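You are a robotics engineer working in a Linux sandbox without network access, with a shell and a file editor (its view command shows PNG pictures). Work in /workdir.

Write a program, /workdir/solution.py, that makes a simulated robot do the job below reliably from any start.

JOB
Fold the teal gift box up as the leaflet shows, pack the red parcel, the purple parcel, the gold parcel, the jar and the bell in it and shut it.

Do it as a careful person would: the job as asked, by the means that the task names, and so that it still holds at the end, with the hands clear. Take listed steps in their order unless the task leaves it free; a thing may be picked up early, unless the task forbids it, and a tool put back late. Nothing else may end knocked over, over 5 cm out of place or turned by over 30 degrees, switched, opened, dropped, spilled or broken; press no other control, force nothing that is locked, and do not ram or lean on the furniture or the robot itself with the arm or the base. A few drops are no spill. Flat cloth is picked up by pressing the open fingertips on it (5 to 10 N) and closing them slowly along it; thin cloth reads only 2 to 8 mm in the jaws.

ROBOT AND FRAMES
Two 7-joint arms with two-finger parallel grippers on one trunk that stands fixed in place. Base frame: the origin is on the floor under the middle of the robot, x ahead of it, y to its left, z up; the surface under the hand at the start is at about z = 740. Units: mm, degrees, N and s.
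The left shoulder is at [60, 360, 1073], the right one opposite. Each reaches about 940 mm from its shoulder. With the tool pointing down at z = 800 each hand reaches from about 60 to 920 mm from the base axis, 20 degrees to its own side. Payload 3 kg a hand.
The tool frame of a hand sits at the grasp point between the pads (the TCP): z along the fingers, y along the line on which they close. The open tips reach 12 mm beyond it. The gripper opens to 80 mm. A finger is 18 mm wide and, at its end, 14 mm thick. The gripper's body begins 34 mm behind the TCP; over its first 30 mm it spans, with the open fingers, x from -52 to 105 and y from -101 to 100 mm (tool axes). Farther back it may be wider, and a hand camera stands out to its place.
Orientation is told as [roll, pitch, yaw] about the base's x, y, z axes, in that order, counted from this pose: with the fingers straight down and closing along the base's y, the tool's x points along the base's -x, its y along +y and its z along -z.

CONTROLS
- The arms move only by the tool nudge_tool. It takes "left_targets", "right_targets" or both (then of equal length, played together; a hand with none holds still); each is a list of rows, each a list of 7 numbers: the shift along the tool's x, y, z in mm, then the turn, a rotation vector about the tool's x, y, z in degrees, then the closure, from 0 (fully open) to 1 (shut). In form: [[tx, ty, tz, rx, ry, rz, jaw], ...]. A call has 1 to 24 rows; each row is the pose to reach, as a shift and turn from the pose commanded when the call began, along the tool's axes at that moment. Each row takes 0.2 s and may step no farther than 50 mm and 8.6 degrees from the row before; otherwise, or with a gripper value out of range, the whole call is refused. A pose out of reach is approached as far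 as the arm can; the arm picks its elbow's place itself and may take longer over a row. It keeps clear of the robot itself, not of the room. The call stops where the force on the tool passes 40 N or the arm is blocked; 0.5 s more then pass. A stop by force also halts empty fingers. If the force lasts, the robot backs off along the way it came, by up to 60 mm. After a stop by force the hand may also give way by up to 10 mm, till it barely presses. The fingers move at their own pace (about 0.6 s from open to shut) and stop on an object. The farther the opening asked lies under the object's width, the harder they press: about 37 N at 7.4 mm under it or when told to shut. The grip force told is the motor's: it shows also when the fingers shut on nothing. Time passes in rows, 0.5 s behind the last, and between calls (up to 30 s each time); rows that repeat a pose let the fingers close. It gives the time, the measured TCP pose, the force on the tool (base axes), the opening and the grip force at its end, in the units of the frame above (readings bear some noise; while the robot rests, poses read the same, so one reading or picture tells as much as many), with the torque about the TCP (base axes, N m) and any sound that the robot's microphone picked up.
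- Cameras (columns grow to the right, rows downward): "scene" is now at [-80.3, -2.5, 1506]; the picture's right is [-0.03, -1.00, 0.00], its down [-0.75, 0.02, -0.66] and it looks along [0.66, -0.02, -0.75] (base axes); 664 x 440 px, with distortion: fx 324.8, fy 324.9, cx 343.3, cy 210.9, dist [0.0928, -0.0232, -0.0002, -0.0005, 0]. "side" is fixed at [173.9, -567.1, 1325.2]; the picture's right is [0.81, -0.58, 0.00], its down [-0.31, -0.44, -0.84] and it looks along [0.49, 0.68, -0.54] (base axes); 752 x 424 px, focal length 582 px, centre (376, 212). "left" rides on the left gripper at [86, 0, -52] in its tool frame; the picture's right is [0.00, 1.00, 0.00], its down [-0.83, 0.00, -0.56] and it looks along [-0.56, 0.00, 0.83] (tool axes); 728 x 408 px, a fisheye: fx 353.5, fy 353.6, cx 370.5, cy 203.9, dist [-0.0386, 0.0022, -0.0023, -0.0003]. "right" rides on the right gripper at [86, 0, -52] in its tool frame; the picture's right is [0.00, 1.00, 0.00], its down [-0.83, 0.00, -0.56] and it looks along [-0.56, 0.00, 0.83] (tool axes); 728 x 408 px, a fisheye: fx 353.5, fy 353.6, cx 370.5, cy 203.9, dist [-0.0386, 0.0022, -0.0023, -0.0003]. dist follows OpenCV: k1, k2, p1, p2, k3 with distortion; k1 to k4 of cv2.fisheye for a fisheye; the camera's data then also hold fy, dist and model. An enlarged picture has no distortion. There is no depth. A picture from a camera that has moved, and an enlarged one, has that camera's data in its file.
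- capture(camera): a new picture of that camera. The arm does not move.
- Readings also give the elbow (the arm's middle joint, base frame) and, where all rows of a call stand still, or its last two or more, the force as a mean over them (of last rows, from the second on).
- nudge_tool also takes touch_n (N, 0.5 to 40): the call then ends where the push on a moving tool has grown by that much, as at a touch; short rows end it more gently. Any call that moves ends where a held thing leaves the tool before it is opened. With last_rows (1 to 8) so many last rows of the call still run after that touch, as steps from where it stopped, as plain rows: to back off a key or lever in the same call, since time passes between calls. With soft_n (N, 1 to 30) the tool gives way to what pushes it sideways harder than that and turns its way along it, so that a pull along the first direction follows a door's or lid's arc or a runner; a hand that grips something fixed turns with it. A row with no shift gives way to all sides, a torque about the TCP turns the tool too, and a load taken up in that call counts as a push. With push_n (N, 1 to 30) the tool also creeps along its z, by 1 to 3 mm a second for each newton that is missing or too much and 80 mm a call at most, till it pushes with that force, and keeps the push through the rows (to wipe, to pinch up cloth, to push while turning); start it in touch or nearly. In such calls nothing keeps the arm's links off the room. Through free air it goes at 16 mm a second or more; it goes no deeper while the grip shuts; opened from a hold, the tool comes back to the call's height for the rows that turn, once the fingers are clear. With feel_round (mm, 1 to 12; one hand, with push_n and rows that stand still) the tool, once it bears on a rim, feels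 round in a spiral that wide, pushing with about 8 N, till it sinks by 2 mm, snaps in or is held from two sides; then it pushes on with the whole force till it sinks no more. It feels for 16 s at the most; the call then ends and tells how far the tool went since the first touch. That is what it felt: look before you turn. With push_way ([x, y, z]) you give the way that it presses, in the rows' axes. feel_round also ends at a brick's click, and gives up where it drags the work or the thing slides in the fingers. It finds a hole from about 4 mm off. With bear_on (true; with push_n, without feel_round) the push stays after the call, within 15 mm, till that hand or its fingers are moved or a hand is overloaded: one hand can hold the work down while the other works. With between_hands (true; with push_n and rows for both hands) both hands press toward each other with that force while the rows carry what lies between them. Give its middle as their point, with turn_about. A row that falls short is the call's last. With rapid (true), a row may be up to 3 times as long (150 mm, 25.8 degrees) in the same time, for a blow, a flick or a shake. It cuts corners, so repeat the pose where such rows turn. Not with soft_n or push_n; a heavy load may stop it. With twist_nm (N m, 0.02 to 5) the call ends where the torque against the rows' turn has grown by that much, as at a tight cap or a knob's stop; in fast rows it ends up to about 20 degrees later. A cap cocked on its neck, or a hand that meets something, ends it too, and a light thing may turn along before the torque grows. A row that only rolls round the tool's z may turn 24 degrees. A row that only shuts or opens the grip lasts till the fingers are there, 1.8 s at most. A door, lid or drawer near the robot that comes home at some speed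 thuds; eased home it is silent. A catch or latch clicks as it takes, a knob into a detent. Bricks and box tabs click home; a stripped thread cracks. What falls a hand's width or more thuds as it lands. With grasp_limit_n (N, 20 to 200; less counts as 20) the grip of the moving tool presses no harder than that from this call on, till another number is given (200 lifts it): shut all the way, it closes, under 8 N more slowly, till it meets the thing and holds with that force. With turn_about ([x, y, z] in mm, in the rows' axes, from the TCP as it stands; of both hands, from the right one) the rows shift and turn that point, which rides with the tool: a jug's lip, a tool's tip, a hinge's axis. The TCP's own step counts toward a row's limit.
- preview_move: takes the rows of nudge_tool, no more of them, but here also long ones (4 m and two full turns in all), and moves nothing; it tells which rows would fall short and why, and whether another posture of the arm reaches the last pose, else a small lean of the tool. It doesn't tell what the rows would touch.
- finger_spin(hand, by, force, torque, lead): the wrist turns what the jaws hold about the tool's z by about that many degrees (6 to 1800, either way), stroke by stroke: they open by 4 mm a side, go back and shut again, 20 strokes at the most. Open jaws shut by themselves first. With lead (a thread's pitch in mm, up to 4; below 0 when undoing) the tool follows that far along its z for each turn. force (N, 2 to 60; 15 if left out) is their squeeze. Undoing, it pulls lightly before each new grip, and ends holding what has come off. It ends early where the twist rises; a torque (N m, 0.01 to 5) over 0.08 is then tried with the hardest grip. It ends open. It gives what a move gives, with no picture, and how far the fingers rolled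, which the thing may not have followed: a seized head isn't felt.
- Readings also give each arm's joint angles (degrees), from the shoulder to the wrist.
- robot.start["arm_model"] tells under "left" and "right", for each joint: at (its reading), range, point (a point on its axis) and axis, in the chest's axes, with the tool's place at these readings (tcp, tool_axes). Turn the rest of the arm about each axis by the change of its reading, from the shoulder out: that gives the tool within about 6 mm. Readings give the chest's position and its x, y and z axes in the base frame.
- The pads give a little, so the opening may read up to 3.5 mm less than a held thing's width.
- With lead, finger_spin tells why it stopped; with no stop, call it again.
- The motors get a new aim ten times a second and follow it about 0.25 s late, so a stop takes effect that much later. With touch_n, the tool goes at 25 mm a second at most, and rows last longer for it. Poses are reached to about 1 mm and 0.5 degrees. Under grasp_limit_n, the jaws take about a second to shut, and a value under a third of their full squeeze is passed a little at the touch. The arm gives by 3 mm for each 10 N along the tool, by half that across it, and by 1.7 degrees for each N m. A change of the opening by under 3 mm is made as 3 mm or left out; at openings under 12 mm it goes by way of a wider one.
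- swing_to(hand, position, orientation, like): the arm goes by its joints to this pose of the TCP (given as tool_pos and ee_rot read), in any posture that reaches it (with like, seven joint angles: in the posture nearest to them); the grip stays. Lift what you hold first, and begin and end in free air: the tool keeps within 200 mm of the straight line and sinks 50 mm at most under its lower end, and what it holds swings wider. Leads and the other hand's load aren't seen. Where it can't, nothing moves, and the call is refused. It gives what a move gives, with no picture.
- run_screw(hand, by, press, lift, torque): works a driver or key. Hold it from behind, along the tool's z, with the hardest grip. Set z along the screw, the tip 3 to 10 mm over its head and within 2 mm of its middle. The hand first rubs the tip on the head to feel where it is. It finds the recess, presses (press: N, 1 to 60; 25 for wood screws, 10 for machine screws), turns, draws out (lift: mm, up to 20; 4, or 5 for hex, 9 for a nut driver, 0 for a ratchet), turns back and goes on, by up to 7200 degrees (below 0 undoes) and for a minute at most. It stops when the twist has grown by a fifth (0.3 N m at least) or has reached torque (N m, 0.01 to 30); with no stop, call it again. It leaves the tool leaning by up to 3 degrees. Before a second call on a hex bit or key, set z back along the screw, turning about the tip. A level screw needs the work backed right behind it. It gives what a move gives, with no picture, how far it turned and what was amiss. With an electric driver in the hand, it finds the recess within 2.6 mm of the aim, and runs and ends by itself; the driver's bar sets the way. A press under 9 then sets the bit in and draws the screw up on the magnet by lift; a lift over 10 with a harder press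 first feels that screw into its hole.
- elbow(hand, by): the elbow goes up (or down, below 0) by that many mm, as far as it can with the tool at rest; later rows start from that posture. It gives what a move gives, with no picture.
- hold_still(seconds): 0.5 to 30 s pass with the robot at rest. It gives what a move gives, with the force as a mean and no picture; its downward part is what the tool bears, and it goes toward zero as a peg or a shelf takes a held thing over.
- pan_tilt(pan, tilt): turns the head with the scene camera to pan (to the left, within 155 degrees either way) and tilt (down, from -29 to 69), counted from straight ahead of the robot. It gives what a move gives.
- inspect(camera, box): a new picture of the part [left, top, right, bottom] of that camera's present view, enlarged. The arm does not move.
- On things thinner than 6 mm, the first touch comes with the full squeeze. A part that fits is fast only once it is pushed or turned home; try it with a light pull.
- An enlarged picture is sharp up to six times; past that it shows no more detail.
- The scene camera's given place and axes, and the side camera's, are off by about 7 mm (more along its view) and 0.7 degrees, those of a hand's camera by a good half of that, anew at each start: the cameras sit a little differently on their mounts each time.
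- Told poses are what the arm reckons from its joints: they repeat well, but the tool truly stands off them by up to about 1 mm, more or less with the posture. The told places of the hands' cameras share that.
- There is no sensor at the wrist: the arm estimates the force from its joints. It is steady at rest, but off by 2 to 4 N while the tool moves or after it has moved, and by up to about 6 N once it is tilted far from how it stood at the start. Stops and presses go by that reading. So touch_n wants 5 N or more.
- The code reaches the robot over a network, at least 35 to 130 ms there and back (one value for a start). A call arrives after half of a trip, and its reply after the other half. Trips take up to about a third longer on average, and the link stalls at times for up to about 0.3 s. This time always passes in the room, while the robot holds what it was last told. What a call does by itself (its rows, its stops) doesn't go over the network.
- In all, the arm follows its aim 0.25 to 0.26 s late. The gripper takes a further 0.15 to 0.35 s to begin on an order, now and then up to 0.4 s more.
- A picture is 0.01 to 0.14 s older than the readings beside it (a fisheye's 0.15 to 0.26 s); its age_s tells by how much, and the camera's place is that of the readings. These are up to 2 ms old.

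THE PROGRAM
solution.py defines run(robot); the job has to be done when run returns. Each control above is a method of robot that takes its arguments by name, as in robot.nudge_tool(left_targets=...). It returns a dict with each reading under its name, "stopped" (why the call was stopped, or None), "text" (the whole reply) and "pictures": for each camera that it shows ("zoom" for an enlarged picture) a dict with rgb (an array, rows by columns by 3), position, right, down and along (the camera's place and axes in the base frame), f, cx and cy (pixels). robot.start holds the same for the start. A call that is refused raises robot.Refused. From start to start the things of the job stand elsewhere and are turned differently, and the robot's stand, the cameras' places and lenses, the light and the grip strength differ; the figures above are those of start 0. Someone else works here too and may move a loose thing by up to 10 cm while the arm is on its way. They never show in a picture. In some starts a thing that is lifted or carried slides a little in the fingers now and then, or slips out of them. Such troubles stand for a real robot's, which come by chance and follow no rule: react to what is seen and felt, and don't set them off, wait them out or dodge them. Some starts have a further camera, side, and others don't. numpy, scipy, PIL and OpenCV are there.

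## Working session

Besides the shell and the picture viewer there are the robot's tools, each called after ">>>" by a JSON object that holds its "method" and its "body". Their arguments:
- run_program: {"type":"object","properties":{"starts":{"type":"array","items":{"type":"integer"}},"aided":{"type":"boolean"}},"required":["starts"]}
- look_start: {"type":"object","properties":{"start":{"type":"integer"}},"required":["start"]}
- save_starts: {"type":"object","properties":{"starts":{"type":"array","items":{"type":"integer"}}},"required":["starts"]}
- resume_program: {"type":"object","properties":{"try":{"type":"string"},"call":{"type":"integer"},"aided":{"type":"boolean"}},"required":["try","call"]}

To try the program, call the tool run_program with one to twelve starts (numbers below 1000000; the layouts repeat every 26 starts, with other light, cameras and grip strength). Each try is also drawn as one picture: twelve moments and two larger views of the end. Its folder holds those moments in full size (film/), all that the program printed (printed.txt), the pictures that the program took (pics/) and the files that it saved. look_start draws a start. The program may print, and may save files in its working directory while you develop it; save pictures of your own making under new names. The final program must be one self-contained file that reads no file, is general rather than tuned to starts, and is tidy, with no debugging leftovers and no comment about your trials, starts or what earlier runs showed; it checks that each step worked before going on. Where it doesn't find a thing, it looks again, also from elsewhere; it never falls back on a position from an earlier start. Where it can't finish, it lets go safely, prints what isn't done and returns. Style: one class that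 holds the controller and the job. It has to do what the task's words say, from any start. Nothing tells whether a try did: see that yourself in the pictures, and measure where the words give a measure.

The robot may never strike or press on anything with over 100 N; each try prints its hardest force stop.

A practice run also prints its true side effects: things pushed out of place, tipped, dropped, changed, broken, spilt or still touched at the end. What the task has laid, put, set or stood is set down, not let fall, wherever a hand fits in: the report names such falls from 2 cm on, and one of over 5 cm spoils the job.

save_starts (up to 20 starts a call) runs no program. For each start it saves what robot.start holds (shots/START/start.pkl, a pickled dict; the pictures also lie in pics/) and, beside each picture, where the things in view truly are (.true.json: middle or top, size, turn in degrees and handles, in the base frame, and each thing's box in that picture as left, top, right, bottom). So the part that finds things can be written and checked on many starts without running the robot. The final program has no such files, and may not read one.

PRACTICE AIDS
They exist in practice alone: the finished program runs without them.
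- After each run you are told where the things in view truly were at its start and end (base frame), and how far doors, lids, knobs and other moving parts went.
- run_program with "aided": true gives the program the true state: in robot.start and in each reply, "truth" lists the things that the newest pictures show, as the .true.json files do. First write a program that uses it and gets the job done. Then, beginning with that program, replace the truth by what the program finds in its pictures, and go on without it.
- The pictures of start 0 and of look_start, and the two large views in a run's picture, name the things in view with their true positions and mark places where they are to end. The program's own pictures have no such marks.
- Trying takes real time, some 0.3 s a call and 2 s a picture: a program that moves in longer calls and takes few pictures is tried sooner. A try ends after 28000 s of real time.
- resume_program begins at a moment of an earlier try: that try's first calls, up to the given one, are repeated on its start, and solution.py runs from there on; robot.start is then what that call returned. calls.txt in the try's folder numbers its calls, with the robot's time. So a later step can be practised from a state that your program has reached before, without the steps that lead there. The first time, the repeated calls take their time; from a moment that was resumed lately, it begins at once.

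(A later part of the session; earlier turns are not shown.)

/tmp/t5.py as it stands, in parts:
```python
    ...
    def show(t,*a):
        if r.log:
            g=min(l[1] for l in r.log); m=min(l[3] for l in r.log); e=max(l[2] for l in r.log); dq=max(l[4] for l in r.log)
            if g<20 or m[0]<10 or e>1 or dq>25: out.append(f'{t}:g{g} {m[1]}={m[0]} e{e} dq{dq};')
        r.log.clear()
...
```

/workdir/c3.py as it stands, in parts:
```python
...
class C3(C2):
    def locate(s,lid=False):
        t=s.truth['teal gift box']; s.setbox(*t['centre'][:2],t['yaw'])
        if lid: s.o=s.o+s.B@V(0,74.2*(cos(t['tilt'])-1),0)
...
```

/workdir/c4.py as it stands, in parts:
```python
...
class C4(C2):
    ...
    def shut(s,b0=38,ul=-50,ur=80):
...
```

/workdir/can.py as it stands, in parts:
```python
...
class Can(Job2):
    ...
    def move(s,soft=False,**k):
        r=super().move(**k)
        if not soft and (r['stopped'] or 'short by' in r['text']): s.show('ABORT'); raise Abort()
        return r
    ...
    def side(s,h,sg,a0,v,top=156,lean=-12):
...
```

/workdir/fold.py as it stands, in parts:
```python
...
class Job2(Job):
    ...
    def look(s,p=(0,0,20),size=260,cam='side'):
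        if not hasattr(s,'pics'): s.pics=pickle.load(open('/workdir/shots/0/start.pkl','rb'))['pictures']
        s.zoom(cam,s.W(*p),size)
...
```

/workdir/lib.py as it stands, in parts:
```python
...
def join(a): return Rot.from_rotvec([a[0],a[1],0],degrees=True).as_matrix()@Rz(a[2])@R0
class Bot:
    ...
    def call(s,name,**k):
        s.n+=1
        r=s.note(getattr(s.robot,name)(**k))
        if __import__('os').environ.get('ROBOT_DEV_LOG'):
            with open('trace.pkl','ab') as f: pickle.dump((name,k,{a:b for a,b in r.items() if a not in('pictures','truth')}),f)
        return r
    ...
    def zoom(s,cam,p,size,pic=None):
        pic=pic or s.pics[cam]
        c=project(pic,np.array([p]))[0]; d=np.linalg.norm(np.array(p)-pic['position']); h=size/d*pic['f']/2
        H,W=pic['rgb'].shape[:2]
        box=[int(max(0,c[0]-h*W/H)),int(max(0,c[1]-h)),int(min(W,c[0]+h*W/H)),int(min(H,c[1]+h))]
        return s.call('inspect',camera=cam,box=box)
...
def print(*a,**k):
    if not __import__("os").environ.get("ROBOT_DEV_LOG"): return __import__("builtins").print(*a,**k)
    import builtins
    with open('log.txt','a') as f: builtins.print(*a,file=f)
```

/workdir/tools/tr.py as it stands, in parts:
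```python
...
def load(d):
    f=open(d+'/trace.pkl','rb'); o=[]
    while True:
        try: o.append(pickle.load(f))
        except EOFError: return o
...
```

View /workdir/start0/pics/000_scene.png

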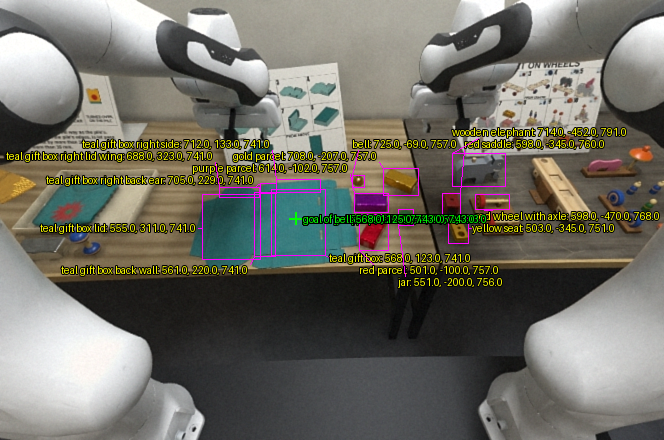

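View /workdir/view/leaf1.png

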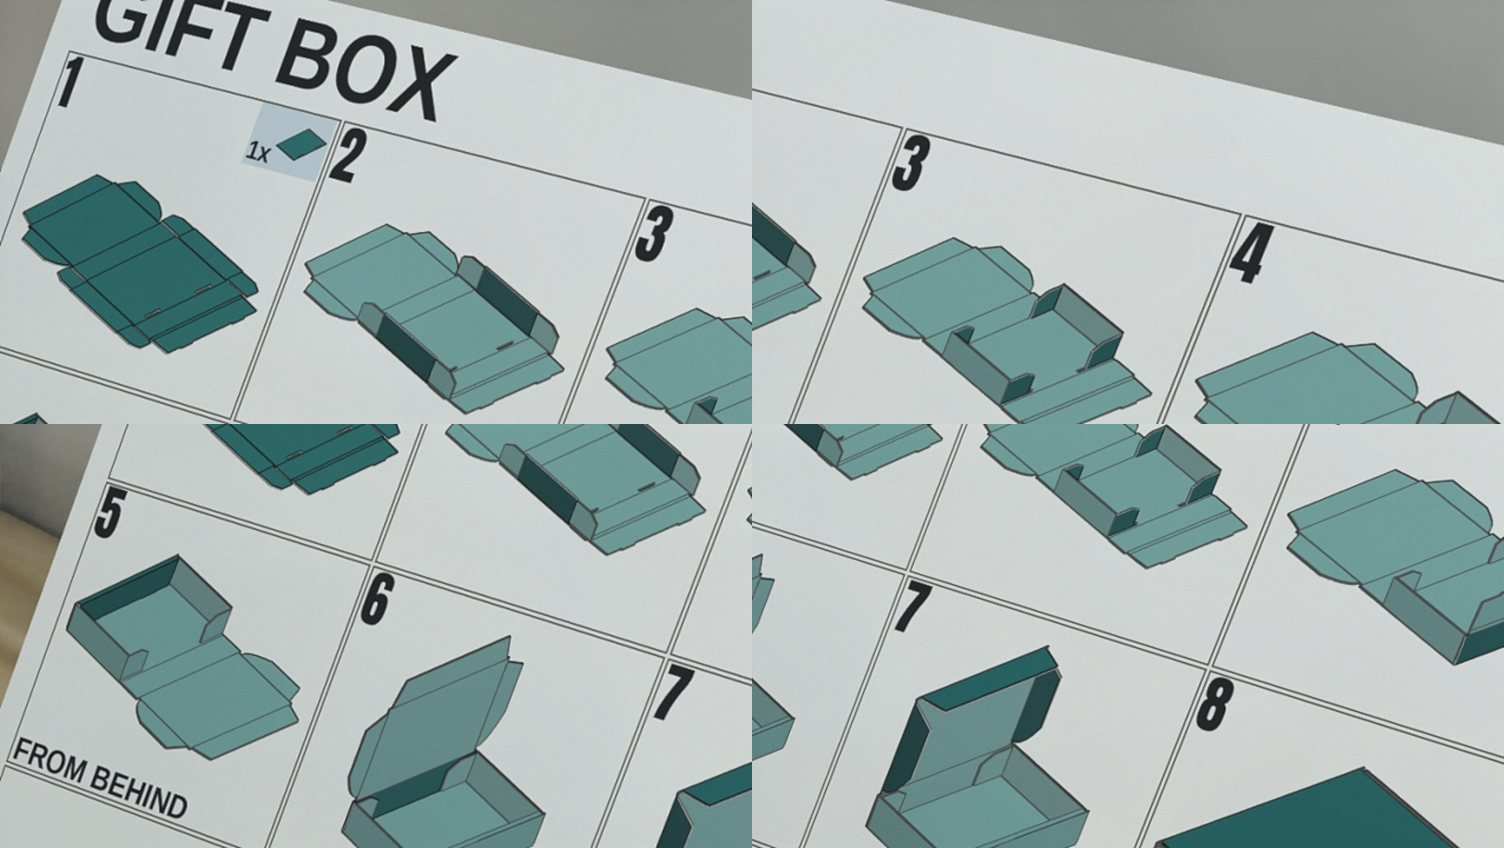

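```bash
cd /workdir; cat runs/054_start0/solution.py; sed 's/ j\[[^]]*\]//g; s/  */ /g' runs/054_start0/log.txt | cut -c1-250 | tail -22; echo; cat runs/055_start0/solution.py;  sed 's/ j\[[^]]*\]//g; s/  */ /g' runs/055_start0/log.txt | cut -c1-250 | tail -22; tail -12 runs/055_start0/calls.txt | cut -c1-120; ls runs/055_start0 runs/055_start0/pics
```

```text
import sys,os; sys.path.insert(0,'/workdir'); os.environ['ROBOT_DEV_LOG']='1'
from c4 import *
def run(robot):
    try: main(C4(robot))
    except Abort: pass
def main(s):
    s.locate(); b=59
    s.back(460,b0=b); s.flap(b,b)
    s.go('right',s.at((220,0,180),s.T(150,-20),70))
    s.wing(1,b)
    s.hemflap(b)
    b=53; s.move(left=[s.at((-230,150,260),s.T(60,0),70)],right=[s.Gw(1,b,0,0,-23,1.5)])
    s.wing(-1,b,14); s.call('hold_still',seconds=5); s.look((0,100,80),300)
    s.go('left',*s.unwing(-1,b)); s.show('rel')
    s.go('right',s.Gw(1,48,0,0,-23,1.5),*s.unwing(1,48)); s.show('rel'); s.locate()
    s.move(left=[s.at((-150,200,260),s.T(0,-15),80)],right=[s.at((220,-70,150),s.T(180,-40),36)])
    s.shut()
#12 off: r [ 62.3 -70.6 93.2] F[ 0. 1.1 -2.3] w40.3 || WT=85.8 IW=93.3 L=3.4 box[458.0, 190.0, 742.0] y-90.0 t0
#14 pinched: r [143.4 144.3 119.1] F[ 0.1 2.6 -2.1] w2.5 || LF=62.5 BW=54.2 box[456.0, 191.0, 743.0] y-90.0 t1
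#16 turned: r [108.6 122.4 132.1] F[ 2.6 1.6 -0.7] w2.5 || RLW=107.4 BW=55.4 box[457.0, 192.0, 742.0] y-90.0 t0
#19 over: r [167.4 144.5 118.4] F[-2.4 2.4 -3.2] w37.5 || RLW=59.0 LF=63.3 BW=53.7 box[455.0, 190.0, 743.0] y-90.0 t1
#20 90: r [127.1 144.7 119.2] F[ 4.1 1.8 -1.4] w37.8 || RLW=100.7 LF=62.4 BW=55.1 box[458.0, 193.0, 742.0] y-90.0 t0
#21 in: r [105.7 136.4 123.8] F[ 4.2 3.1 -1.4] w24.9 || RLW=138.9 box[456.0, 195.0, 743.0] y-90.0 t1
#22 hem g36.9: r [105.2 142.6 119.6] F[ 4.5 1.4 -1.3] w5.0 || RLW=172.0 box[455.0, 196.0, 742.0] y-91.0 t0
#23 over: l [-16.6 195. 202.9] F[ 0.7 -0.2 -0.2] w37.5 || LF=59.7 BW=54.4 box[458.0, 199.0, 742.0] y-92.0 t0
#24 90: l [-17.1 173.4 167.8] F[-0.1 0.8 6.3] w38.1 || LF=103.5 L=5.5 BW=51.8 box[457.0, 200.0, 743.0] y-93.0 t1
#25 in: l [-17.4 154.8 156. ] F[0.5 4.3 8.6] w25.2 || LF=135.7 L=6.2 box[454.0, 198.0, 743.0] y-91.0 t1
#26 hem g35.6: l [-16.6 160.5 151.1] F[0.2 0.7 8.2] w11.8 || LF=156.9 L=9.5 BW=49.1 box[453.0, 196.0, 743.0] y-91.0 t1
#28 rel: l [-16.5 183.6 213.2] F[ 0.5 -0.5 -0.5] w41.7 || LF=92.1 L=5.9 BW=52.7 box[457.0, 197.0, 743.0] y-92.0 t1
#30 pinched: l [-142.8 156.7 110.6] F[-2.5 1.4 1.9] w2.5 || L=3.0 BW=49.1 box[457.0, 198.0, 743.0] y-91.0 t1
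#32 turned: l [-110.7 135.6 125.6] F[-4.7 2.2 -1.6] w2.5 || LLW=107.4 L=1.7 LF=91.1 box[455.0, 193.0, 744.0] y-90.0 t1
#34 over: l [-166. 155.8 110.9] F[-0.8 0. 0.9] w37.5 || LLW=59.0 L=3.2 box[459.0, 199.0, 743.0] y-92.0 t1
#35 90: l [-125.9 156.1 110.8] F[-4.1 -1. 1.6] w37.8 || LLW=110.8 L=5.0 BW=46.6 box[458.0, 199.0, 744.0] y-93.0 t1
#36 in: l [-105.7 149. 116.4] F[-2. 0.6 -0.6] w25.5 || LLW=142.2 L=2.4 BW=49.7 box[458.0, 196.0, 742.0] y-91.0 t0
#37 hem g3.3: l [-104.7 152. 113.6] F[-4.3 -0.5 -0.3] w14.3 || LLW=159.8 box[458.0, 197.0, 742.0] y-91.0 t1
#40 rel: l [-196. 142.9 171.1] F[ 0.9 -0.1 1.6] w40.3 | r [104.4 154.8 112.4] F[-0.2 3.6 -2.1] w4.8 || LLW=94.1 box[459.0, 200.0, 742.0] y-92.0 t0
#41 rel: l [-196.7 143.6 170.8] F[ 0.3 1. -0.2] w40.3 | r [197.7 152.2 164.9] F[-2. 0.3 -3.3] w39.8 || RLW=103.6 RBE=88.5 L=0.5 BW=40.1 box[454.0, 199.0, 741.0] y-95.0 t0
 stopped: stopped in row 7 (right hand): the force on the tool passed its limit at 44 N (the readings are from after the stop)
#43 ABORT: l [-148.9 200.2 260.4] F[-0.2 0.7 0.6] w80.1 | r [112.1 -68.9 60.4] F[-1.7 0.7 0.8] w8.4 || RS=91.5 BW=37.2 box[456.0, 206.0, 741.0] y-95.0 t0

import sys,os; sys.path.insert(0,'/workdir'); os.environ['ROBOT_DEV_LOG']='1'
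from c4 import *
def run(robot):
    try: main(C4(robot))
    except Abort: pass
def main(s):
    s.locate(); b=59
    s.back(460,b0=b); s.flap(b,b)
    s.go('right',s.at((220,0,180),s.T(150,-20),70))
    s.wing(1,b)
    s.hemflap(b)
    b=53; s.move(left=[s.at((-230,150,260),s.T(60,0),70)],right=[s.Gw(1,b,0,0,-23,1.5)])
    s.wing(-1,b,14); s.call('hold_still',seconds=5); s.look((0,100,80),300)
    s.go('left',*s.unwing(-1,b)); s.show('rel')
    s.go('right',s.Gw(1,48,0,0,-23,1.5),*s.unwing(1,48)); s.show('rel'); s.locate()
    s.move(left=[s.at((-150,200,260),s.T(0,-15),80)],right=[s.at((220,-70,150),s.T(180,-40),36)])
    s.shut()
#8 rest: l [-89.6 182.1 180.5] F[-1.7 0.7 2.1] w2.5 || LF=-0.4 L=2.9 box[460.0, 190.0, 742.0] y-90.0 t0
#9 turned: l [-89.9 143.3 165.1] F[1.5 1.3 0.3] w2.5 || LF=106.0 L=5.5 box[460.0, 190.0, 741.0] y-90.0 t0
#11 back: l [-90. 155.1 180.5] F[ 0.3 2. -0.2] w2.5 || LF=61.2 L=4.2 box[460.0, 190.0, 741.0] y-90.0 t0
#12 off: r [ 62. -70.4 92.9] F[ 0. 0.9 -2.9] w40.3 || WT=85.8 IW=93.3 L=3.5 box[459.0, 190.0, 742.0] y-90.0 t0
#14 pinched: r [143.3 135.5 104.3] F[-0.7 1.5 -2. ] w2.5 || LF=62.7 BW=54.2 LBE=89.2 box[456.0, 190.0, 743.0] y-90.0 t1
#16 turned: r [108.8 114.2 117.4] F[ 2.6 -0.8 -0.2] w2.5 || RLW=107.6 LF=61.9 BW=55.2 box[457.0, 192.0, 742.0] y-90.0 t0
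#19 over: r [167.8 134.7 104.8] F[-2.6 2. -2.6] w37.5 || RLW=59.0 LF=63.4 L=2.5 BW=53.6 box[454.0, 190.0, 743.0] y-90.0 t1
#20 90: r [127.3 136.6 104.6] F[ 4.6 3.7 -1.1] w37.8 || RLW=100.9 LF=62.1 L=3.6 BW=55.3 box[458.0, 194.0, 742.0] y-90.0 t0
#21 in: r [106. 127.8 109.6] F[ 4.3 1.7 -1.4] w24.9 || RLW=138.5 LF=62.9 box[456.0, 195.0, 743.0] y-90.0 t1
#22 hem g36.9: r [105.2 133.8 104.9] F[ 4.3 0.2 -1.7] w5.0 || RLW=172.0 box[456.0, 196.0, 743.0] y-91.0 t1
#23 over: l [-16.5 195.2 203. ] F[ 1.2 -0.3 0.7] w37.5 || LF=59.4 box[460.0, 200.0, 742.0] y-93.0 t0
#24 90: l [-17.4 173. 167.8] F[-1.6 1.5 5.7] w37.8 || LF=105.2 L=5.0 BW=52.3 box[458.0, 201.0, 743.0] y-94.0 t1
#25 in: l [-17.2 155.5 156.1] F[-0.3 3.8 8.2] w25.2 || LF=135.5 box[455.0, 198.0, 742.0] y-91.0 t0
#26 hem g36.6: l [-16.9 160.9 151.2] F[-0.7 0.6 7.2] w11.5 || LF=156.9 L=9.1 BW=49.5 box[454.0, 196.0, 743.0] y-91.0 t1
#28 rel: l [-16.7 183.2 213.1] F[-0.8 0. 0.1] w42.3 || LF=92.3 L=5.0 BW=53.7 box[458.0, 198.0, 742.0] y-92.0 t0
#30 pinched: l [-142.5 153.6 106.3] F[-2.4 1.1 0.9] w2.5 || L=2.9 BW=49.3 box[457.0, 198.0, 743.0] y-91.0 t1
#32 turned: l [-110.7 132.8 120.6] F[-5.4 1.1 -0.6] w2.5 || LLW=107.4 L=1.7 box[456.0, 193.0, 744.0] y-90.0 t1
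#34 over: l [-166.3 153.5 106.8] F[-0.4 -0.3 0.8] w37.5 || LLW=59.0 L=2.9 box[459.0, 200.0, 742.0] y-92.0 t0
#35 90: l [-125.2 152.9 106.6] F[-3.5 -1.1 -0.4] w37.8 || LLW=111.3 L=4.7 BW=47.0 box[459.0, 200.0, 743.0] y-93.0 t1
#36 in: l [-106.3 145.9 112.6] F[-5.9 0.1 -0.6] w25.2 || LLW=142.3 L=2.2 BW=50.1 box[458.0, 197.0, 742.0] y-91.0 t0
 stopped: stopped in row 3 (left hand): the held thing left the tool
#37 ABORT: l [-103.8 149.3 110.1] F[-3.2 0.7 -1.2] w14.0 | r [104.9 144.3 99. ] F[-0.3 2.7 -1.6] w5.0 || LLW=160.8 LBE=88.5 box[458.0, 198.0, 743.0] y-91.0 t0
117 286.3 s nudge_tool
118 290.8 s hold_still
119 292.4 s nudge_tool
120 296.6 s nudge_tool
121 301.8 s nudge_tool
122 307.2 s nudge_tool
123 308.6 s nudge_tool
124 311.2 s hold_still
125 317.0 s nudge_tool
126 318.6 s nudge_tool
127 320.4 s nudge_tool
128 321.5 s nudge_tool
runs/055_start0:
calls.txt
film
film.png
log.txt
pics
printed.txt
solution.py
trace.pkl

runs/055_start0/pics:
124_zoom.json
124_zoom.png
```

```bash
cd /workdir; tail -14 runs/054_start0/calls.txt | cut -c1-120; ls runs/054_start0/pics runs/054_start0/film; python3 - <<'E'
import pickle
s=pickle.load(open('shots/0/start.pkl','rb'))
import json
t=json.load(open('shots/0/pics/000_scene.true.json')) if __import__('os').path.exists('shots/0/pics/000_scene.true.json') else None
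import glob; print(glob.glob('shots/0/pics/*'))
E
```

```text
121 301.1 s nudge_tool
122 306.5 s nudge_tool
123 307.8 s nudge_tool
124 310.4 s hold_still
125 316.2 s nudge_tool
126 317.8 s nudge_tool
127 319.6 s nudge_tool
128 321.3 s nudge_tool
129 326.9 s hold_still
130 326.9 s inspect
131 328.9 s nudge_tool
132 331.1 s nudge_tool
133 333.5 s nudge_tool
134 335.4 s nudge_tool
runs/054_start0/film:
00_215s.png
01_230s.png
02_230s.png
03_243s.png
04_257s.png
05_273s.png
06_273s.png
07_290s.png
08_306s.png
09_327s.png
10_327s.png
11_335s.png

runs/054_start0/pics:
124_zoom.json
124_zoom.png
170_zoom.json
170_zoom.png
['shots/0/pics/000_scene.png', 'shots/0/pics/000_left.json', 'shots/0/pics/000_left.png', 'shots/0/pics/000_side.true.json', 'shots/0/pics/000_scene.json', 'shots/0/pics/000_scene.true.json', 'shots/0/pics/000_right.true.json', 'shots/0/pics/000_right.png', 'shots/0/pics/000_left.true.json', 'shots/0/pics/000_side.json', 'shots/0/pics/000_right.json', 'shots/0/pics/000_side.png']
```

View /workdir/runs/054_start0/pics/170_zoom.png

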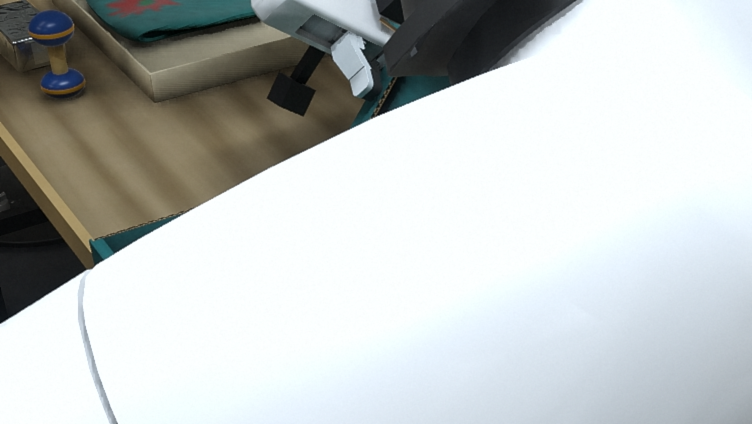

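```bash
cd /workdir; python3 - <<'E'
import json
t=json.load(open('shots/0/pics/000_scene.true.json'))
for x in (t if isinstance(t,list) else t['things']): print(json.dumps(x)[:420])
E
```

```text
{"name": "teal gift box", "centre": [568.0, 123.0, 741.0], "size": [243.0, 148.0, 3.0], "yaw": 4.0, "tilt": 0, "foot_top_z": [740.0, 743.0], "box": [271, 189, 325, 255]}
{"name": "red parcel", "centre": [501.0, -100.0, 757.0], "size": [101.0, 50.0, 34.0], "yaw": 152.0, "tilt": 0, "foot_top_z": [740.0, 774.0], "box": [359, 214, 388, 250]}
{"name": "teal gift box inside", "top": [568.0, 125.0, 743.0], "size": [216.0, 111.0], "yaw": 4.0}
{"name": "purple parcel", "centre": [614.0, -102.0, 757.0], "size": [101.0, 50.0, 34.0], "yaw": -93.0, "tilt": 0, "foot_top_z": [740.0, 774.0], "box": [354, 193, 388, 212]}
{"name": "gold parcel", "centre": [708.0, -207.0, 757.0], "size": [101.0, 50.0, 34.0], "yaw": -125.0, "tilt": 0, "foot_top_z": [740.0, 774.0], "box": [383, 168, 418, 195]}
{"name": "jar", "centre": [551.0, -200.0, 756.0], "size": [41.0, 41.0, 33.0], "yaw": 7.0, "tilt": 0, "foot_top_z": [740.0, 773.0], "box": [398, 209, 413, 225]}
{"name": "bell", "centre": [725.0, -69.0, 757.0], "size": [40.0, 40.0, 34.0], "yaw": 180.0, "tilt": 0, "foot_top_z": [740.0, 774.0], "box": [352, 175, 364, 187]}
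{"name": "teal gift box right back ear", "centre": [705.0, 229.0, 741.0], "handles": [[699.0, 248.0, 741.0]], "moves": "turns", "axis": [1.0, 0.07, 0.0], "pivot": [707.0, 204.0, 741.0], "now": 0.0, "shut_open": [90.0, 0.0], "box": [260, 183, 276, 193]}
{"name": "red saddle", "centre": [598.0, -345.0, 760.0], "size": [54.0, 39.0, 40.0], "yaw": -5.0, "tilt": 0, "foot_top_z": [740.0, 780.0], "box": [442, 193, 460, 215]}
{"name": "teal gift box back wall", "centre": [561.0, 220.0, 741.0], "moves": "turns", "axis": [1.0, 0.07, 0.0], "pivot": [563.0, 197.0, 741.0], "now": -0.0, "shut_open": [90.0, 0.0], "box": [254, 192, 275, 256]}
{"name": "teal gift box right lid wing", "centre": [688.0, 323.0, 741.0], "handles": [[699.0, 334.0, 741.0]], "moves": "turns", "axis": [0.07, -1.0, 0.0], "pivot": [671.0, 319.0, 741.0], "now": 0.0, "shut_open": [90.0, 0.0], "box": [219, 187, 259, 197]}
{"name": "teal gift box lid", "centre": [555.0, 311.0, 741.0], "moves": "turns", "axis": [1.0, 0.07, 0.0], "pivot": [560.0, 242.0, 741.0], "now": 0.0, "shut_open": [90.0, 0.0], "box": [202, 194, 260, 259]}
{"name": "teal gift box right side", "centre": [712.0, 133.0, 741.0], "moves": "turns", "axis": [0.07, -1.0, 0.0], "pivot": [689.0, 132.0, 741.0], "now": 0.0, "shut_open": [90.0, 0.0], "box": [276, 179, 320, 192]}
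{"name": "wooden elephant", "centre": [714.0, -452.0, 791.0], "size": [147.0, 28.0, 102.0], "yaw": -86.0, "tilt": 0, "foot_top_z": [740.0, 842.0], "box": [452, 153, 505, 186]}
{"name": "red wheel with axle", "centre": [598.0, -470.0, 768.0], "size": [47.0, 47.0, 89.0], "yaw": -69.0, "tilt": 90, "foot_top_z": [744.0, 791.0], "box": [475, 194, 509, 209]}
{"name": "yellow seat", "centre": [503.0, -345.0, 751.0], "size": [70.0, 34.0, 22.0], "yaw": 3.0, "tilt": 0, "foot_top_z": [740.0, 762.0], "box": [448, 218, 468, 243]}
```

```bash
cd /workdir; cat > solution.py <<'E'
import sys,os; sys.path.insert(0,'/workdir'); os.environ['ROBOT_DEV_LOG']='1'
from c4 import *
def run(robot):
    try: main(C4(robot))
    except Abort: pass
def main(s):
    s.locate(); s.cam=-1
    s.shut()
E
```

```text
(no output)
```

>>> {"method": "resume_program", "body": {"try": "054_start0", "call": 133, "aided": true}}

```text
start 0: the program ran to its end; ended at 363 s after 20 calls; force stops 0; side effects: wish box on the floor; picture: runs/057_start0/film.png
truly, at the start (base frame, mm): teal gift box middle [568.0, 123.0, 741.0], turned 4.0 degrees; red parcel middle [501.0, -100.0, 757.0], turned 152.0 degrees; teal gift box inside top [568.0, 125.0, 743.0], turned 4.0 degrees; purple parcel middle [614.0, -102.0, 757.0], turned -93.0 degrees; gold parcel middle [708.0, -207.0, 757.0], turned -125.0 degrees; jar middle [551.0, -200.0, 756.0], turned 7.0 degrees; bell middle [725.0, -69.0, 757.0], turned 180.0 degrees; teal gift box right back ear middle [705.0, 229.0, 741.0], turned to 0.0 degrees (shut 90.0, open 0.0); red saddle middle [598.0, -345.0, 760.0], turned -5.0 degrees; teal gift box back wall middle [561.0, 220.0, 741.0], turned to -0.0 degrees (shut 90.0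, open 0.0); teal gift box right lid wing middle [688.0, 323.0, 741.0], turned to 0.0 degrees (shut 90.0, open 0.0); teal gift box lid middle [555.0, 311.0, 741.0], turned to 0.0 degrees (shut 90.0, open 0.0); teal gift box right side middle [712.0, 133.0, 741.0], turned to 0.0 degrees (shut 90.0, open 0.0); wooden elephant middle [714.0, -452.0, 791.0], turned -86.0 degrees; red wheel with axle middle [598.0, -470.0, 768.0], turned -69.0 degrees; yellow seat middle [503.0, -345.0, 751.0], turned 3.0 degrees
truly, at the end (base frame, mm): teal gift box middle [509.0, 365.0, 1.0], turned 137.0 degrees; red parcel middle [500.0, -101.0, 757.0], turned 153.0 degrees; teal gift box inside top [508.0, 364.0, 3.0], turned 137.0 degrees; purple parcel middle [618.0, -100.0, 757.0], turned -97.0 degrees; gold parcel middle [708.0, -207.0, 757.0], turned -125.0 degrees; jar middle [551.0, -200.0, 756.0], turned 7.0 degrees; bell middle [725.0, -69.0, 757.0], turned 180.0 degrees; rattle middle [473.0, 665.0, 780.0], turned -90.0 degrees
truly, parts that move: teal gift box right back ear turns from 90 (shut) to 0 (open) degrees: 0 at the start, 0 to 89.2 on the way, 88.6 at the end; teal gift box back wall turns from 90 (shut) to 0 (open) degrees: -0 at the start, -1.4 to 55.4 on the way, 38.1 at the end; teal gift box right lid wing turns from 90 (shut) to 0 (open) degrees: 0 at the start, -0.2 to 172 on the way, 103.4 at the end; teal gift box lid turns from 90 (shut) to 0 (open) degrees: 0 at the start, 0 to 37.1 on the way, 10.7 at the end; teal gift box right side turns from 90 (shut) to 0 (open) degrees: 0 at the start, 0 to 89 on the way, 89 at the end; teal gift box front wall turns from 90 (shut) to 0 (open) degrees: 89.4 at the start, 89.3 to 90 on the way, 89.9 at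 the end; teal gift box inner wall turns from 90 (shut) to 0 (open) degrees: 93 at the start, 93 to 94.8 on the way, 94.8 at the end; teal gift box wall top turns from 90 (shut) to 0 (open) degrees: 86.1 at the start, 84.8 to 86.6 on the way, 84.8 at the end
```

```bash
cd /workdir; ./q 260 | sed 's/ j\[[^]]*\]//g'; ./m 1 '*zoom' 3 620
```

```text
18:26:27
== 057_start0
#1 hold: r [ 88.3 -70.5 37.3] F[-1.2 2.9 -4. ] w9.2 || RFE=89.6 RS=89.0 WT=85.8 IW=94.7 FW=89.5 RBE=88.5 LLW=94.1 BW=39.8 LF=91.0 box[454, 199, 742] y-95.0 t0
#3 86: l [-53.3 48.5 185.8] F[-0.2 -0.1 0.7] w80.1 | r [ 87.3 -70.7 37.5] F[-2.4 2.6 -0.8] w9.2 || L=6.1 box[524, 200, 742] y-90.0 t0
#4 130: l [-53.7 -45.7 157. ] F[-0.7 3.4 5. ] w80.1 | r [ 87.7 -71.4 37.1] F[-1.9 0.4 -3.4] w9.5 || L=37.1 RLW=140.2 box[522, 201, 742] y-89.0 t0
#6 off: r [ 149. -299.5 300. ] F[ 0.5 -0.4 -2.6] w30.5 || L=15.8 LBE=88.9 BW=51.4 RLW=103.5 LS=89.0 WT=84.8 box[395, 146, 741] y-64.0 t1
#7 140: l [-53.9 -61.7 141. ] F[-0.8 1.3 -0.1] w80.1 || LF=103.6 BW=50.0 box[387, 145, 741] y-63.0 t2
#8 150: l [-53.5 -75.2 122.9] F[-0.8 0.2 -0.6] w80.1 || LF=111.7 L=14.8 BW=39.1 box[353, 127, 740] y-61.0 t2
#9 160: l [-53.5 -85.1 102.9] F[-1. 0.2 1.6] w80.1 || LF=74.7 L=8.5 BW=33.2 box[269, 265, 598] y-97.0 t27
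#11 166: l [-53.4 -88.8 90.6] F[-0.4 0.5 0.6] w80.1 || box[509, 365, 1] y137.0 t0 heard: thud
#12 172: l [-53.2 -91.4 77.4] F[-1.4 0.6 1.5] w80.1 || box[509, 365, 1] y137.0 t0
#13 178: l [-53.9 -92.5 63.9] F[-0.3 1. 1.5] w80.1 || box[509, 365, 1] y137.0 t0
#14 181: l [-53.9 -92.8 57.4] F[-0.6 -0.5 2. ] w80.1 || box[509, 365, 1] y137.0 t0
#17 rel: l [-53.9 -92.8 71.2] F[-1.2 1.2 0.3] w80.1 || box[509, 365, 1] y137.0 t0
#19 rel: l [-53.9 -93.5 99. ] F[-1.4 0.8 1.6] w80.1 || box[509, 365, 1] y137.0 t0
/workdir/runs/057_start0 5
```

View /workdir/runs/057_start0/film.png

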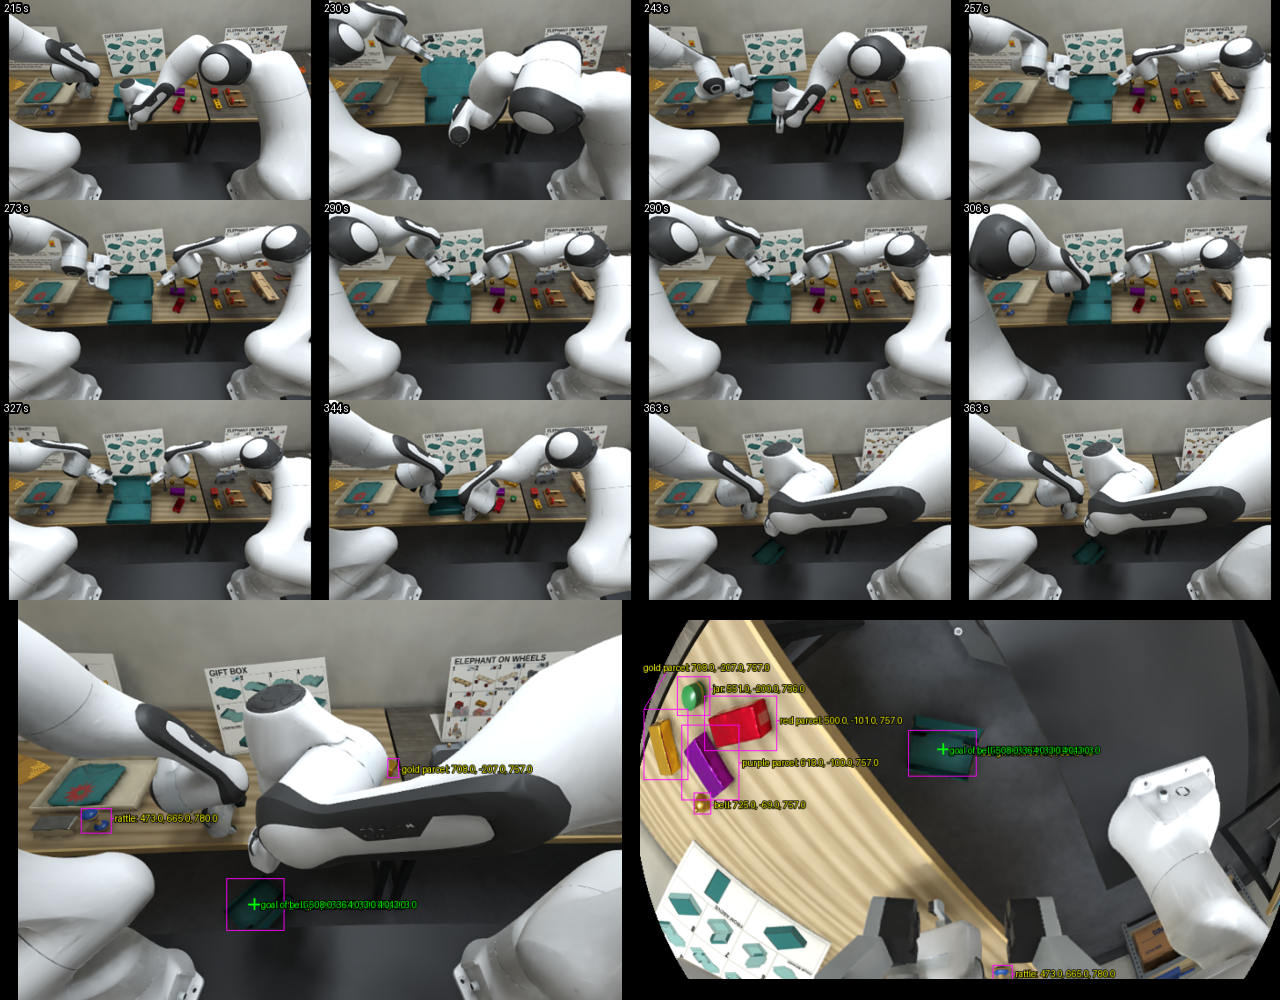

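```bash
cd /workdir
python3 - <<'E'
import json,glob,numpy as np
E=json.load(open('tools/edge.json'))
for n in range(26):
    T={}
    for f in glob.glob(f'shots/{n}/pics/*.true.json'):
        t=json.load(open(f))
        for x in (t if isinstance(t,list) else t['things']): T[x['name']]=x
    b=T['teal gift box']
    print(n,'edge',E[str(n)] if isinstance(E,dict) else E[n],'box',[int(c) for c in b['centre'][:2]],int(b['yaw']),' '.join(f"{k[:2]}({int(T[k]['centre'][0])},{int(T[k]['centre'][1])}|{int(np.hypot(T[k]['centre'][0]-60,T[k]['centre'][1]+360))})" for k in ('red parcel','purple parcel','gold parcel','jar','bell') if k in T), 'side' if glob.glob(f'shots/{n}/pics/*side.png') else '')
E
```

```text
0 edge 396.0 box [568, 123] 4 re(501,-100|511) pu(614,-102|611) go(708,-207|665) ja(551,-200|516) be(725,-69|725) side
1 edge 449.0 box [667, 306] 4 re(556,25|627) pu(682,33|735) go(867,-4|882) ja(763,-117|743) be(545,-74|563) side
2 edge 351.0 box [532, 159] 18 re(470,-79|497) pu(808,-160|774) go(656,-165|627) ja(466,-269|416) be(437,-186|415) side
3 edge 297.0 box [545, 219] 3 re(388,-72|436) pu(519,-70|542) go(682,-67|687) ja(721,-166|688) be(488,-191|460) side
4 edge 378.0 box [588, 320] -1 re(481,-34|532) pu(633,-62|645) go(603,37|672) ja(593,-154|571) be(761,-71|758) side
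5 edge 389.0 box [567, 217] 20 re(529,-145|515) pu(636,-83|639) go(775,-158|742) ja(431,-193|406) be(480,-26|536) side
6 edge 387.0 box [618, 169] 3 re(604,-206|565) pu(589,-71|602) go(847,-56|843) ja(496,-165|477) be(738,-137|713) side
7 edge 491.0 box [666, 207] -28 re(825,-292|768) pu(653,-138|633) go(894,-152|859) ja(559,-95|565) be(614,-244|566) side
8 edge 440.0 box [702, 175] 4 re(621,-204|582) pu(520,-185|492) go(752,-160|720) ja(600,-60|617) be(843,-145|811) side
9 edge 408.0 box [598, 191] 27 re(555,-41|588) pu(666,-168|635) go(444,-98|464) ja(757,-212|712) be(558,-177|530) side
10 edge 394.0 box [603, 225] 27 re(748,-289|691) pu(605,-95|606) go(742,-109|726) ja(483,-126|483) be(486,-238|443) side
11 edge 448.0 box [643, 151] 8 re(519,-153|503) pu(649,-58|661) go(903,-130|873) ja(765,-83|757) be(681,-208|639) side
12 edge 387.0 box [601, 323] 14 re(496,24|580) pu(595,-87|600) go(774,47|821) ja(817,-78|807) be(698,-48|710) side
13 edge 211.0 box [402, 179] 19 re(299,-54|388) pu(625,-159|599) go(253,-198|251) ja(460,-80|488) be(456,-173|437) side
14 edge 387.0 box [557, 154] 14 re(775,-287|718) pu(591,-122|581) go(717,-150|689) ja(520,-267|469) be(820,-150|788) side
15 edge 449.0 box [712, 212] 17 re(594,-11|637) pu(690,-199|650) go(812,-119|789) ja(731,-17|753) be(603,-94|604) side
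16 edge 356.0 box [494, 215] -5 re(560,-41|593) pu(629,-195|592) go(670,-65|677) ja(416,-87|448) be(771,-152|740) side
17 edge 446.0 box [674, 111] 7 re(553,-191|521) pu(681,-176|647) go(566,-303|509) ja(681,-283|625) be(788,-197|746) side
18 edge 445.0 box [629, 172] 28 re(530,-164|509) pu(652,-197|614) go(758,-132|734) ja(757,-26|772) be(772,-255|719) side
19 edge 486.0 box [709, 256] 23 re(593,-125|582) pu(686,-49|698) go(787,-179|749) ja(781,-78|774) be(578,6|634) side
20 edge 548.0 box [716, 222] -1 re(679,-84|677) pu(697,-227|650) go(885,-185|843) ja(613,-191|578) be(778,-214|732) side
21 edge 428.0 box [656, 169] -29 re(548,-86|559) pu(646,-215|603) go(792,-71|786) ja(526,-219|486) be(684,-89|680) side
22 edge 398.0 box [624, 137] 13 re(517,-176|492) pu(592,-138|576) go(789,-227|741) ja(443,-190|419) be(695,-138|672) side
23 edge 400.0 box [633, 214] 22 re(582,-161|558) pu(603,-67|617) go(734,-91|725) ja(815,-199|771) be(481,-179|458) side
24 edge 385.0 box [567, 182] 1 re(500,-109|506) pu(672,-56|683) go(770,-175|733) ja(616,-144|596) be(605,-213|564) side
25 edge 341.0 box [573, 236] -13 re(411,-97|438) pu(515,-11|573) go(564,-154|544) ja(398,36|520) be(708,-40|722) side
```

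```bash
cd /workdir; cat > c5.py <<'E'
from c4 import *
class C5(C4):
    def pick(s,name,wid,z,yaw=None):
        h='right'; t=s.truth[name]; c=V(*t['centre'][:2],740)
        if yaw is None: yaw=(t['yaw']-45+90)%180-90+45
        R=Rz(yaw)@R0; P=lambda dz,w:(c+UP*(dz+12),R,J(w))
        s.go(h,P(110,wid+24)); s.go(h,P(45,wid+24),P(z,wid+24),P(z,wid+24))
        f0=s.call('hold_still',seconds=1)['right_wrist_force']
        s.go(h,P(z,0),grasp_limit_n=22); s.go(h,P(z+8,0),P(z+70,0))
        f1=s.call('hold_still',seconds=1)['right_wrist_force']; s.show(f'{name} g{s.g(h)} {f0} {f1}',[h])
    def items(s): print('   ',' '.join(f"{k[:3]}{s.loc(s.truth[k]['centre'])}y{(s.truth[k]['yaw']-s.yaw)%180:.0f}" for k in ('red parcel','purple parcel','gold parcel','jar','bell') if k in s.truth))
    def put(s,u,v,psi,wid,z,via=()):
        h='right'; R=s.T(psi); P=lambda u,dz,w=0:s.at((u,v,z+3+dz),R,w,(0,0,12)); u0=via[0] if via else u
        s.go(h,P(u0,70),P(u0,40)); s.locate()
        s.go(h,P(u0,25),P(u0,12),P(u0,3)); 
        if via: s.go(h,*[P(x,3) for x in via],step=6); s.show('pushed',[h]); s.items(); s.locate(); s.go(h,P(u,3),step=12)
        s.go(h,P(u,0),P(u,-.5)); s.show('down',[h])
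        d=-np.sign(u)*1.5*(abs(u)>50)
        s.go(h,P(u+d,0,wid+5),P(u+d,0,wid+5),P(u+d,0,wid+5)); s.go(h,P(u+d,20,wid+5),P(u+d,70,wid+5)); s.show('put',[h]); s.locate(); s.items()
    def pack(s):
        s.pick('red parcel',50,19); s.put(-72,6,90,50,19)
        s.pick('purple parcel',50,19); s.put(-4,6,90,50,19)
        s.pick('gold parcel',50,19); s.put(73,6,90,50,19,(65,35.5))
        s.pick('jar',41,17,90); s.put(22,-19,180,41,17)
        s.pick('bell',40,12,90); s.put(22,43,180,40,12)
E
cat > solution.py <<'E'
import sys,os; sys.path.insert(0,'/workdir'); os.environ['ROBOT_DEV_LOG']='1'
from c5 import *
def run(robot):
    try: main(C5(robot))
    except Abort: pass
def main(s):
    s.locate(); s.cam=-1
    s.move(left=[s.at((-330,60,260),s.T(0,0),80)],right=[(V(560,-100,960),Rz(0)@R0,0)])
    r=s.call('capture',camera='right'); s.zoom('right',s.truth['bell']['centre'],70,r['pictures']['right']); s.call('capture',camera='scene')
    s.look((0,0,0),70) if 0 else s.zoom('side',s.truth['bell']['centre'],90,pickle.load(open('/workdir/shots/0/start.pkl','rb'))['pictures']['side'])
    s.pack(); s.call('capture',camera='right'); s.look((0,20,30),200)
E
python3 - <<'E'
import cv2,json,glob,numpy as np
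ims=[]
for n in (0,2,5,13,25,23):
  for name in ('bell','jar'):
    t=json.load(open(f'/workdir/shots/{n}/pics/000_side.true.json')); t=t if isinstance(t,list) else t['things']
    b=[x for x in t if x['name']==name]
    if not b: continue
    l,tp,r,bt=b[0]['box']; cx,cy=(l+r)//2,(tp+bt)//2
    im=cv2.imread(f'/workdir/shots/{n}/pics/000_side.png')
    c=cv2.getRectSubPix(im,(60,60),(float(cx),float(cy))); ims.append(cv2.resize(c,(240,240),interpolation=cv2.INTER_CUBIC))
while len(ims)%6: ims.append(ims[0]*0)
cv2.imwrite('/workdir/view/m.png',np.vstack([np.hstack(ims[i:i+6]) for i in range(0,len(ims),6)]))
E
```

```text
(no output)
```

View /workdir/view/m.png

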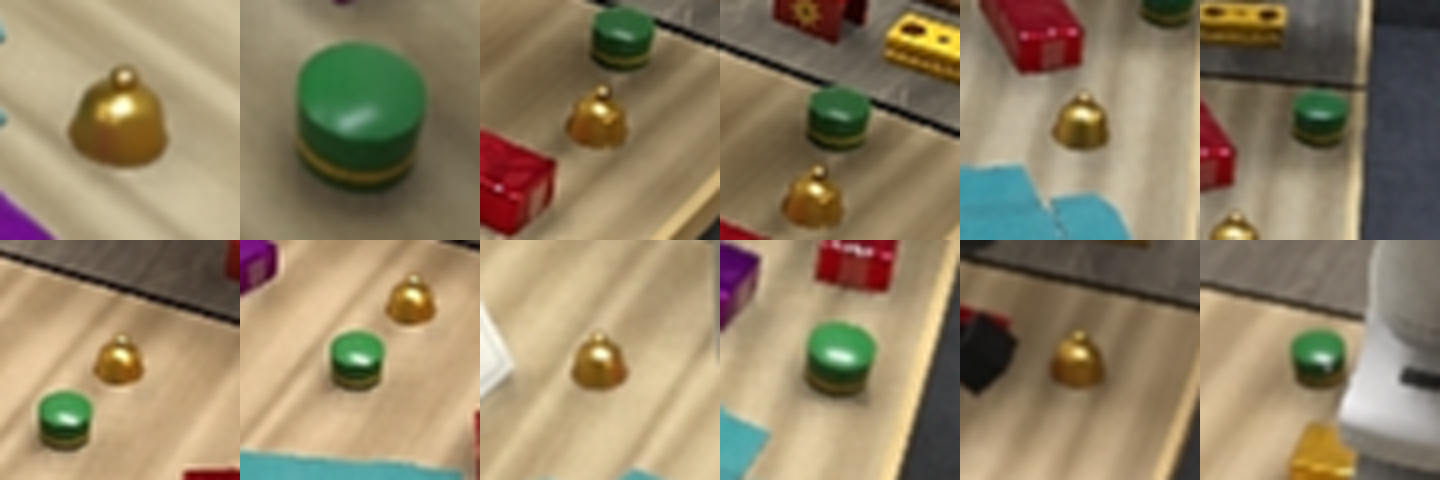

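```bash
cd /workdir; sed -i "s/s.pick('bell',40,12,90); s.put(22,43,180,40,12)/s.pick('bell',40,8,90); s.put(22,43,180,40,8)/" c5.py; sed -i '/s.look((0,0,0),70)/d' solution.py
```

```text
(no output)
```

>>> {"method": "resume_program", "body": {"try": "054_start0", "call": 133, "aided": true}}

```text
start 0: the program ran to its end; ended at 433 s after 63 calls; force stops 0; side effects: wish parcel red broken; wish parcel purple broken; wish parcel gold broken; picture: runs/058_start0/film.png
truly, at the start (base frame, mm): teal gift box middle [568.0, 123.0, 741.0], turned 4.0 degrees; red parcel middle [501.0, -100.0, 757.0], turned 152.0 degrees; teal gift box inside top [568.0, 125.0, 743.0], turned 4.0 degrees; purple parcel middle [614.0, -102.0, 757.0], turned -93.0 degrees; gold parcel middle [708.0, -207.0, 757.0], turned -125.0 degrees; jar middle [551.0, -200.0, 756.0], turned 7.0 degrees; bell middle [725.0, -69.0, 757.0], turned 180.0 degrees; teal gift box right back ear middle [705.0, 229.0, 741.0], turned to 0.0 degrees (shut 90.0, open 0.0); red saddle middle [598.0, -345.0, 760.0], turned -5.0 degrees; teal gift box back wall middle [561.0, 220.0, 741.0], turned to -0.0 degrees (shut 90.0, open 0.0); teal gift box right lid wing middle [688.0, 323.0, 741.0], turned to 0.0 degrees (shut 90.0, open 0.0); teal gift box lid middle [555.0, 311.0, 741.0], turned to 0.0 degrees (shut 90.0, open 0.0); teal gift box right side middle [712.0, 133.0, 741.0], turned to 0.0 degrees (shut 90.0, open 0.0); wooden elephant middle [714.0, -452.0, 791.0], turned -86.0 degrees; red wheel with axle middle [598.0, -470.0, 768.0], turned -69.0 degrees; yellow seat middle [503.0, -345.0, 751.0], turned 3.0 degrees
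truly, at the end (base frame, mm): teal gift box middle [444.0, 236.0, 741.0], turned -84.0 degrees; red parcel middle [444.0, 308.0, 760.0], turned -174.0 degrees; teal gift box inside top [446.0, 236.0, 743.0], turned -84.0 degrees; purple parcel middle [449.0, 260.0, 760.0], turned -173.0 degrees; gold parcel middle [458.0, 163.0, 760.0], turned -174.0 degrees; jar middle [427.0, 211.0, 759.0], turned 14.0 degrees; bell middle [488.0, 222.0, 760.0], turned -170.0 degrees; teal gift box back wall middle [536.0, 245.0, 755.0], turned to 36.3 degrees (shut 90.0, open 0.0); teal gift box right back ear middle [524.0, 147.0, 764.0], turned to 88.5 degrees (shut 90.0, open 0.0); teal gift box wall top middle [373.0, 229.0, 787.0], turned to 85.8 degrees (shut 90.0, open 0.0); teal gift box right side middle [456.0, 115.0, 764.0], turned to 89.0 degrees (shut 90.0, open 0.0); teal gift box lid middle [609.0, 252.0, 809.0], turned to 0.2 degrees (shut 90.0, open 0.0); teal gift box inner wall middle [377.0, 230.0, 765.0], turned to 93.3 degrees (shut 90.0, open 0.0); teal gift box front wall middle [370.0, 229.0, 764.0], turned to 89.4 degrees (shut 90.0, open 0.0); teal gift box left back ear middle [506.0, 339.0, 764.0], turned to 88.3 degrees (shut 90.0, open 0.0); teal gift box right lid wing middle [613.0, 139.0, 824.0], turned to 103.5 degrees (shut 90.0, open 0.0)
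truly, parts that move: teal gift box right back ear turns from 90 (shut) to 0 (open) degrees: 0 at the start, 0 to 88.5 on the way, 88.5 at the end; teal gift box back wall turns from 90 (shut) to 0 (open) degrees: -0 at the start, -0 to 40.1 on the way, 36.3 at the end; teal gift box right lid wing turns from 90 (shut) to 0 (open) degrees: 0 at the start, 0 to 103.6 on the way, 103.5 at the end; teal gift box lid turns from 90 (shut) to 0 (open) degrees: 0 at the start, 0 to 0.5 on the way, 0.2 at the end; teal gift box right side turns from 90 (shut) to 0 (open) degrees: 0 at the start, 0 to 89 on the way, 89 at the end; teal gift box left lid wing turns from 90 (shut) to 0 (open) degrees: 94.1 at the start, 94.1 to 94.1 on the way, 94.1 at the end; teal gift box lid flap turns from 90 (shut) to 0 (open) degrees: 91 at the start, 91 to 91 on the way, 91 at the end; teal gift box wall top turns from 90 (shut) to 0 (open) degrees: 85.8 at the start, 85.8 to 85.8 on the way, 85.8 at the end
```

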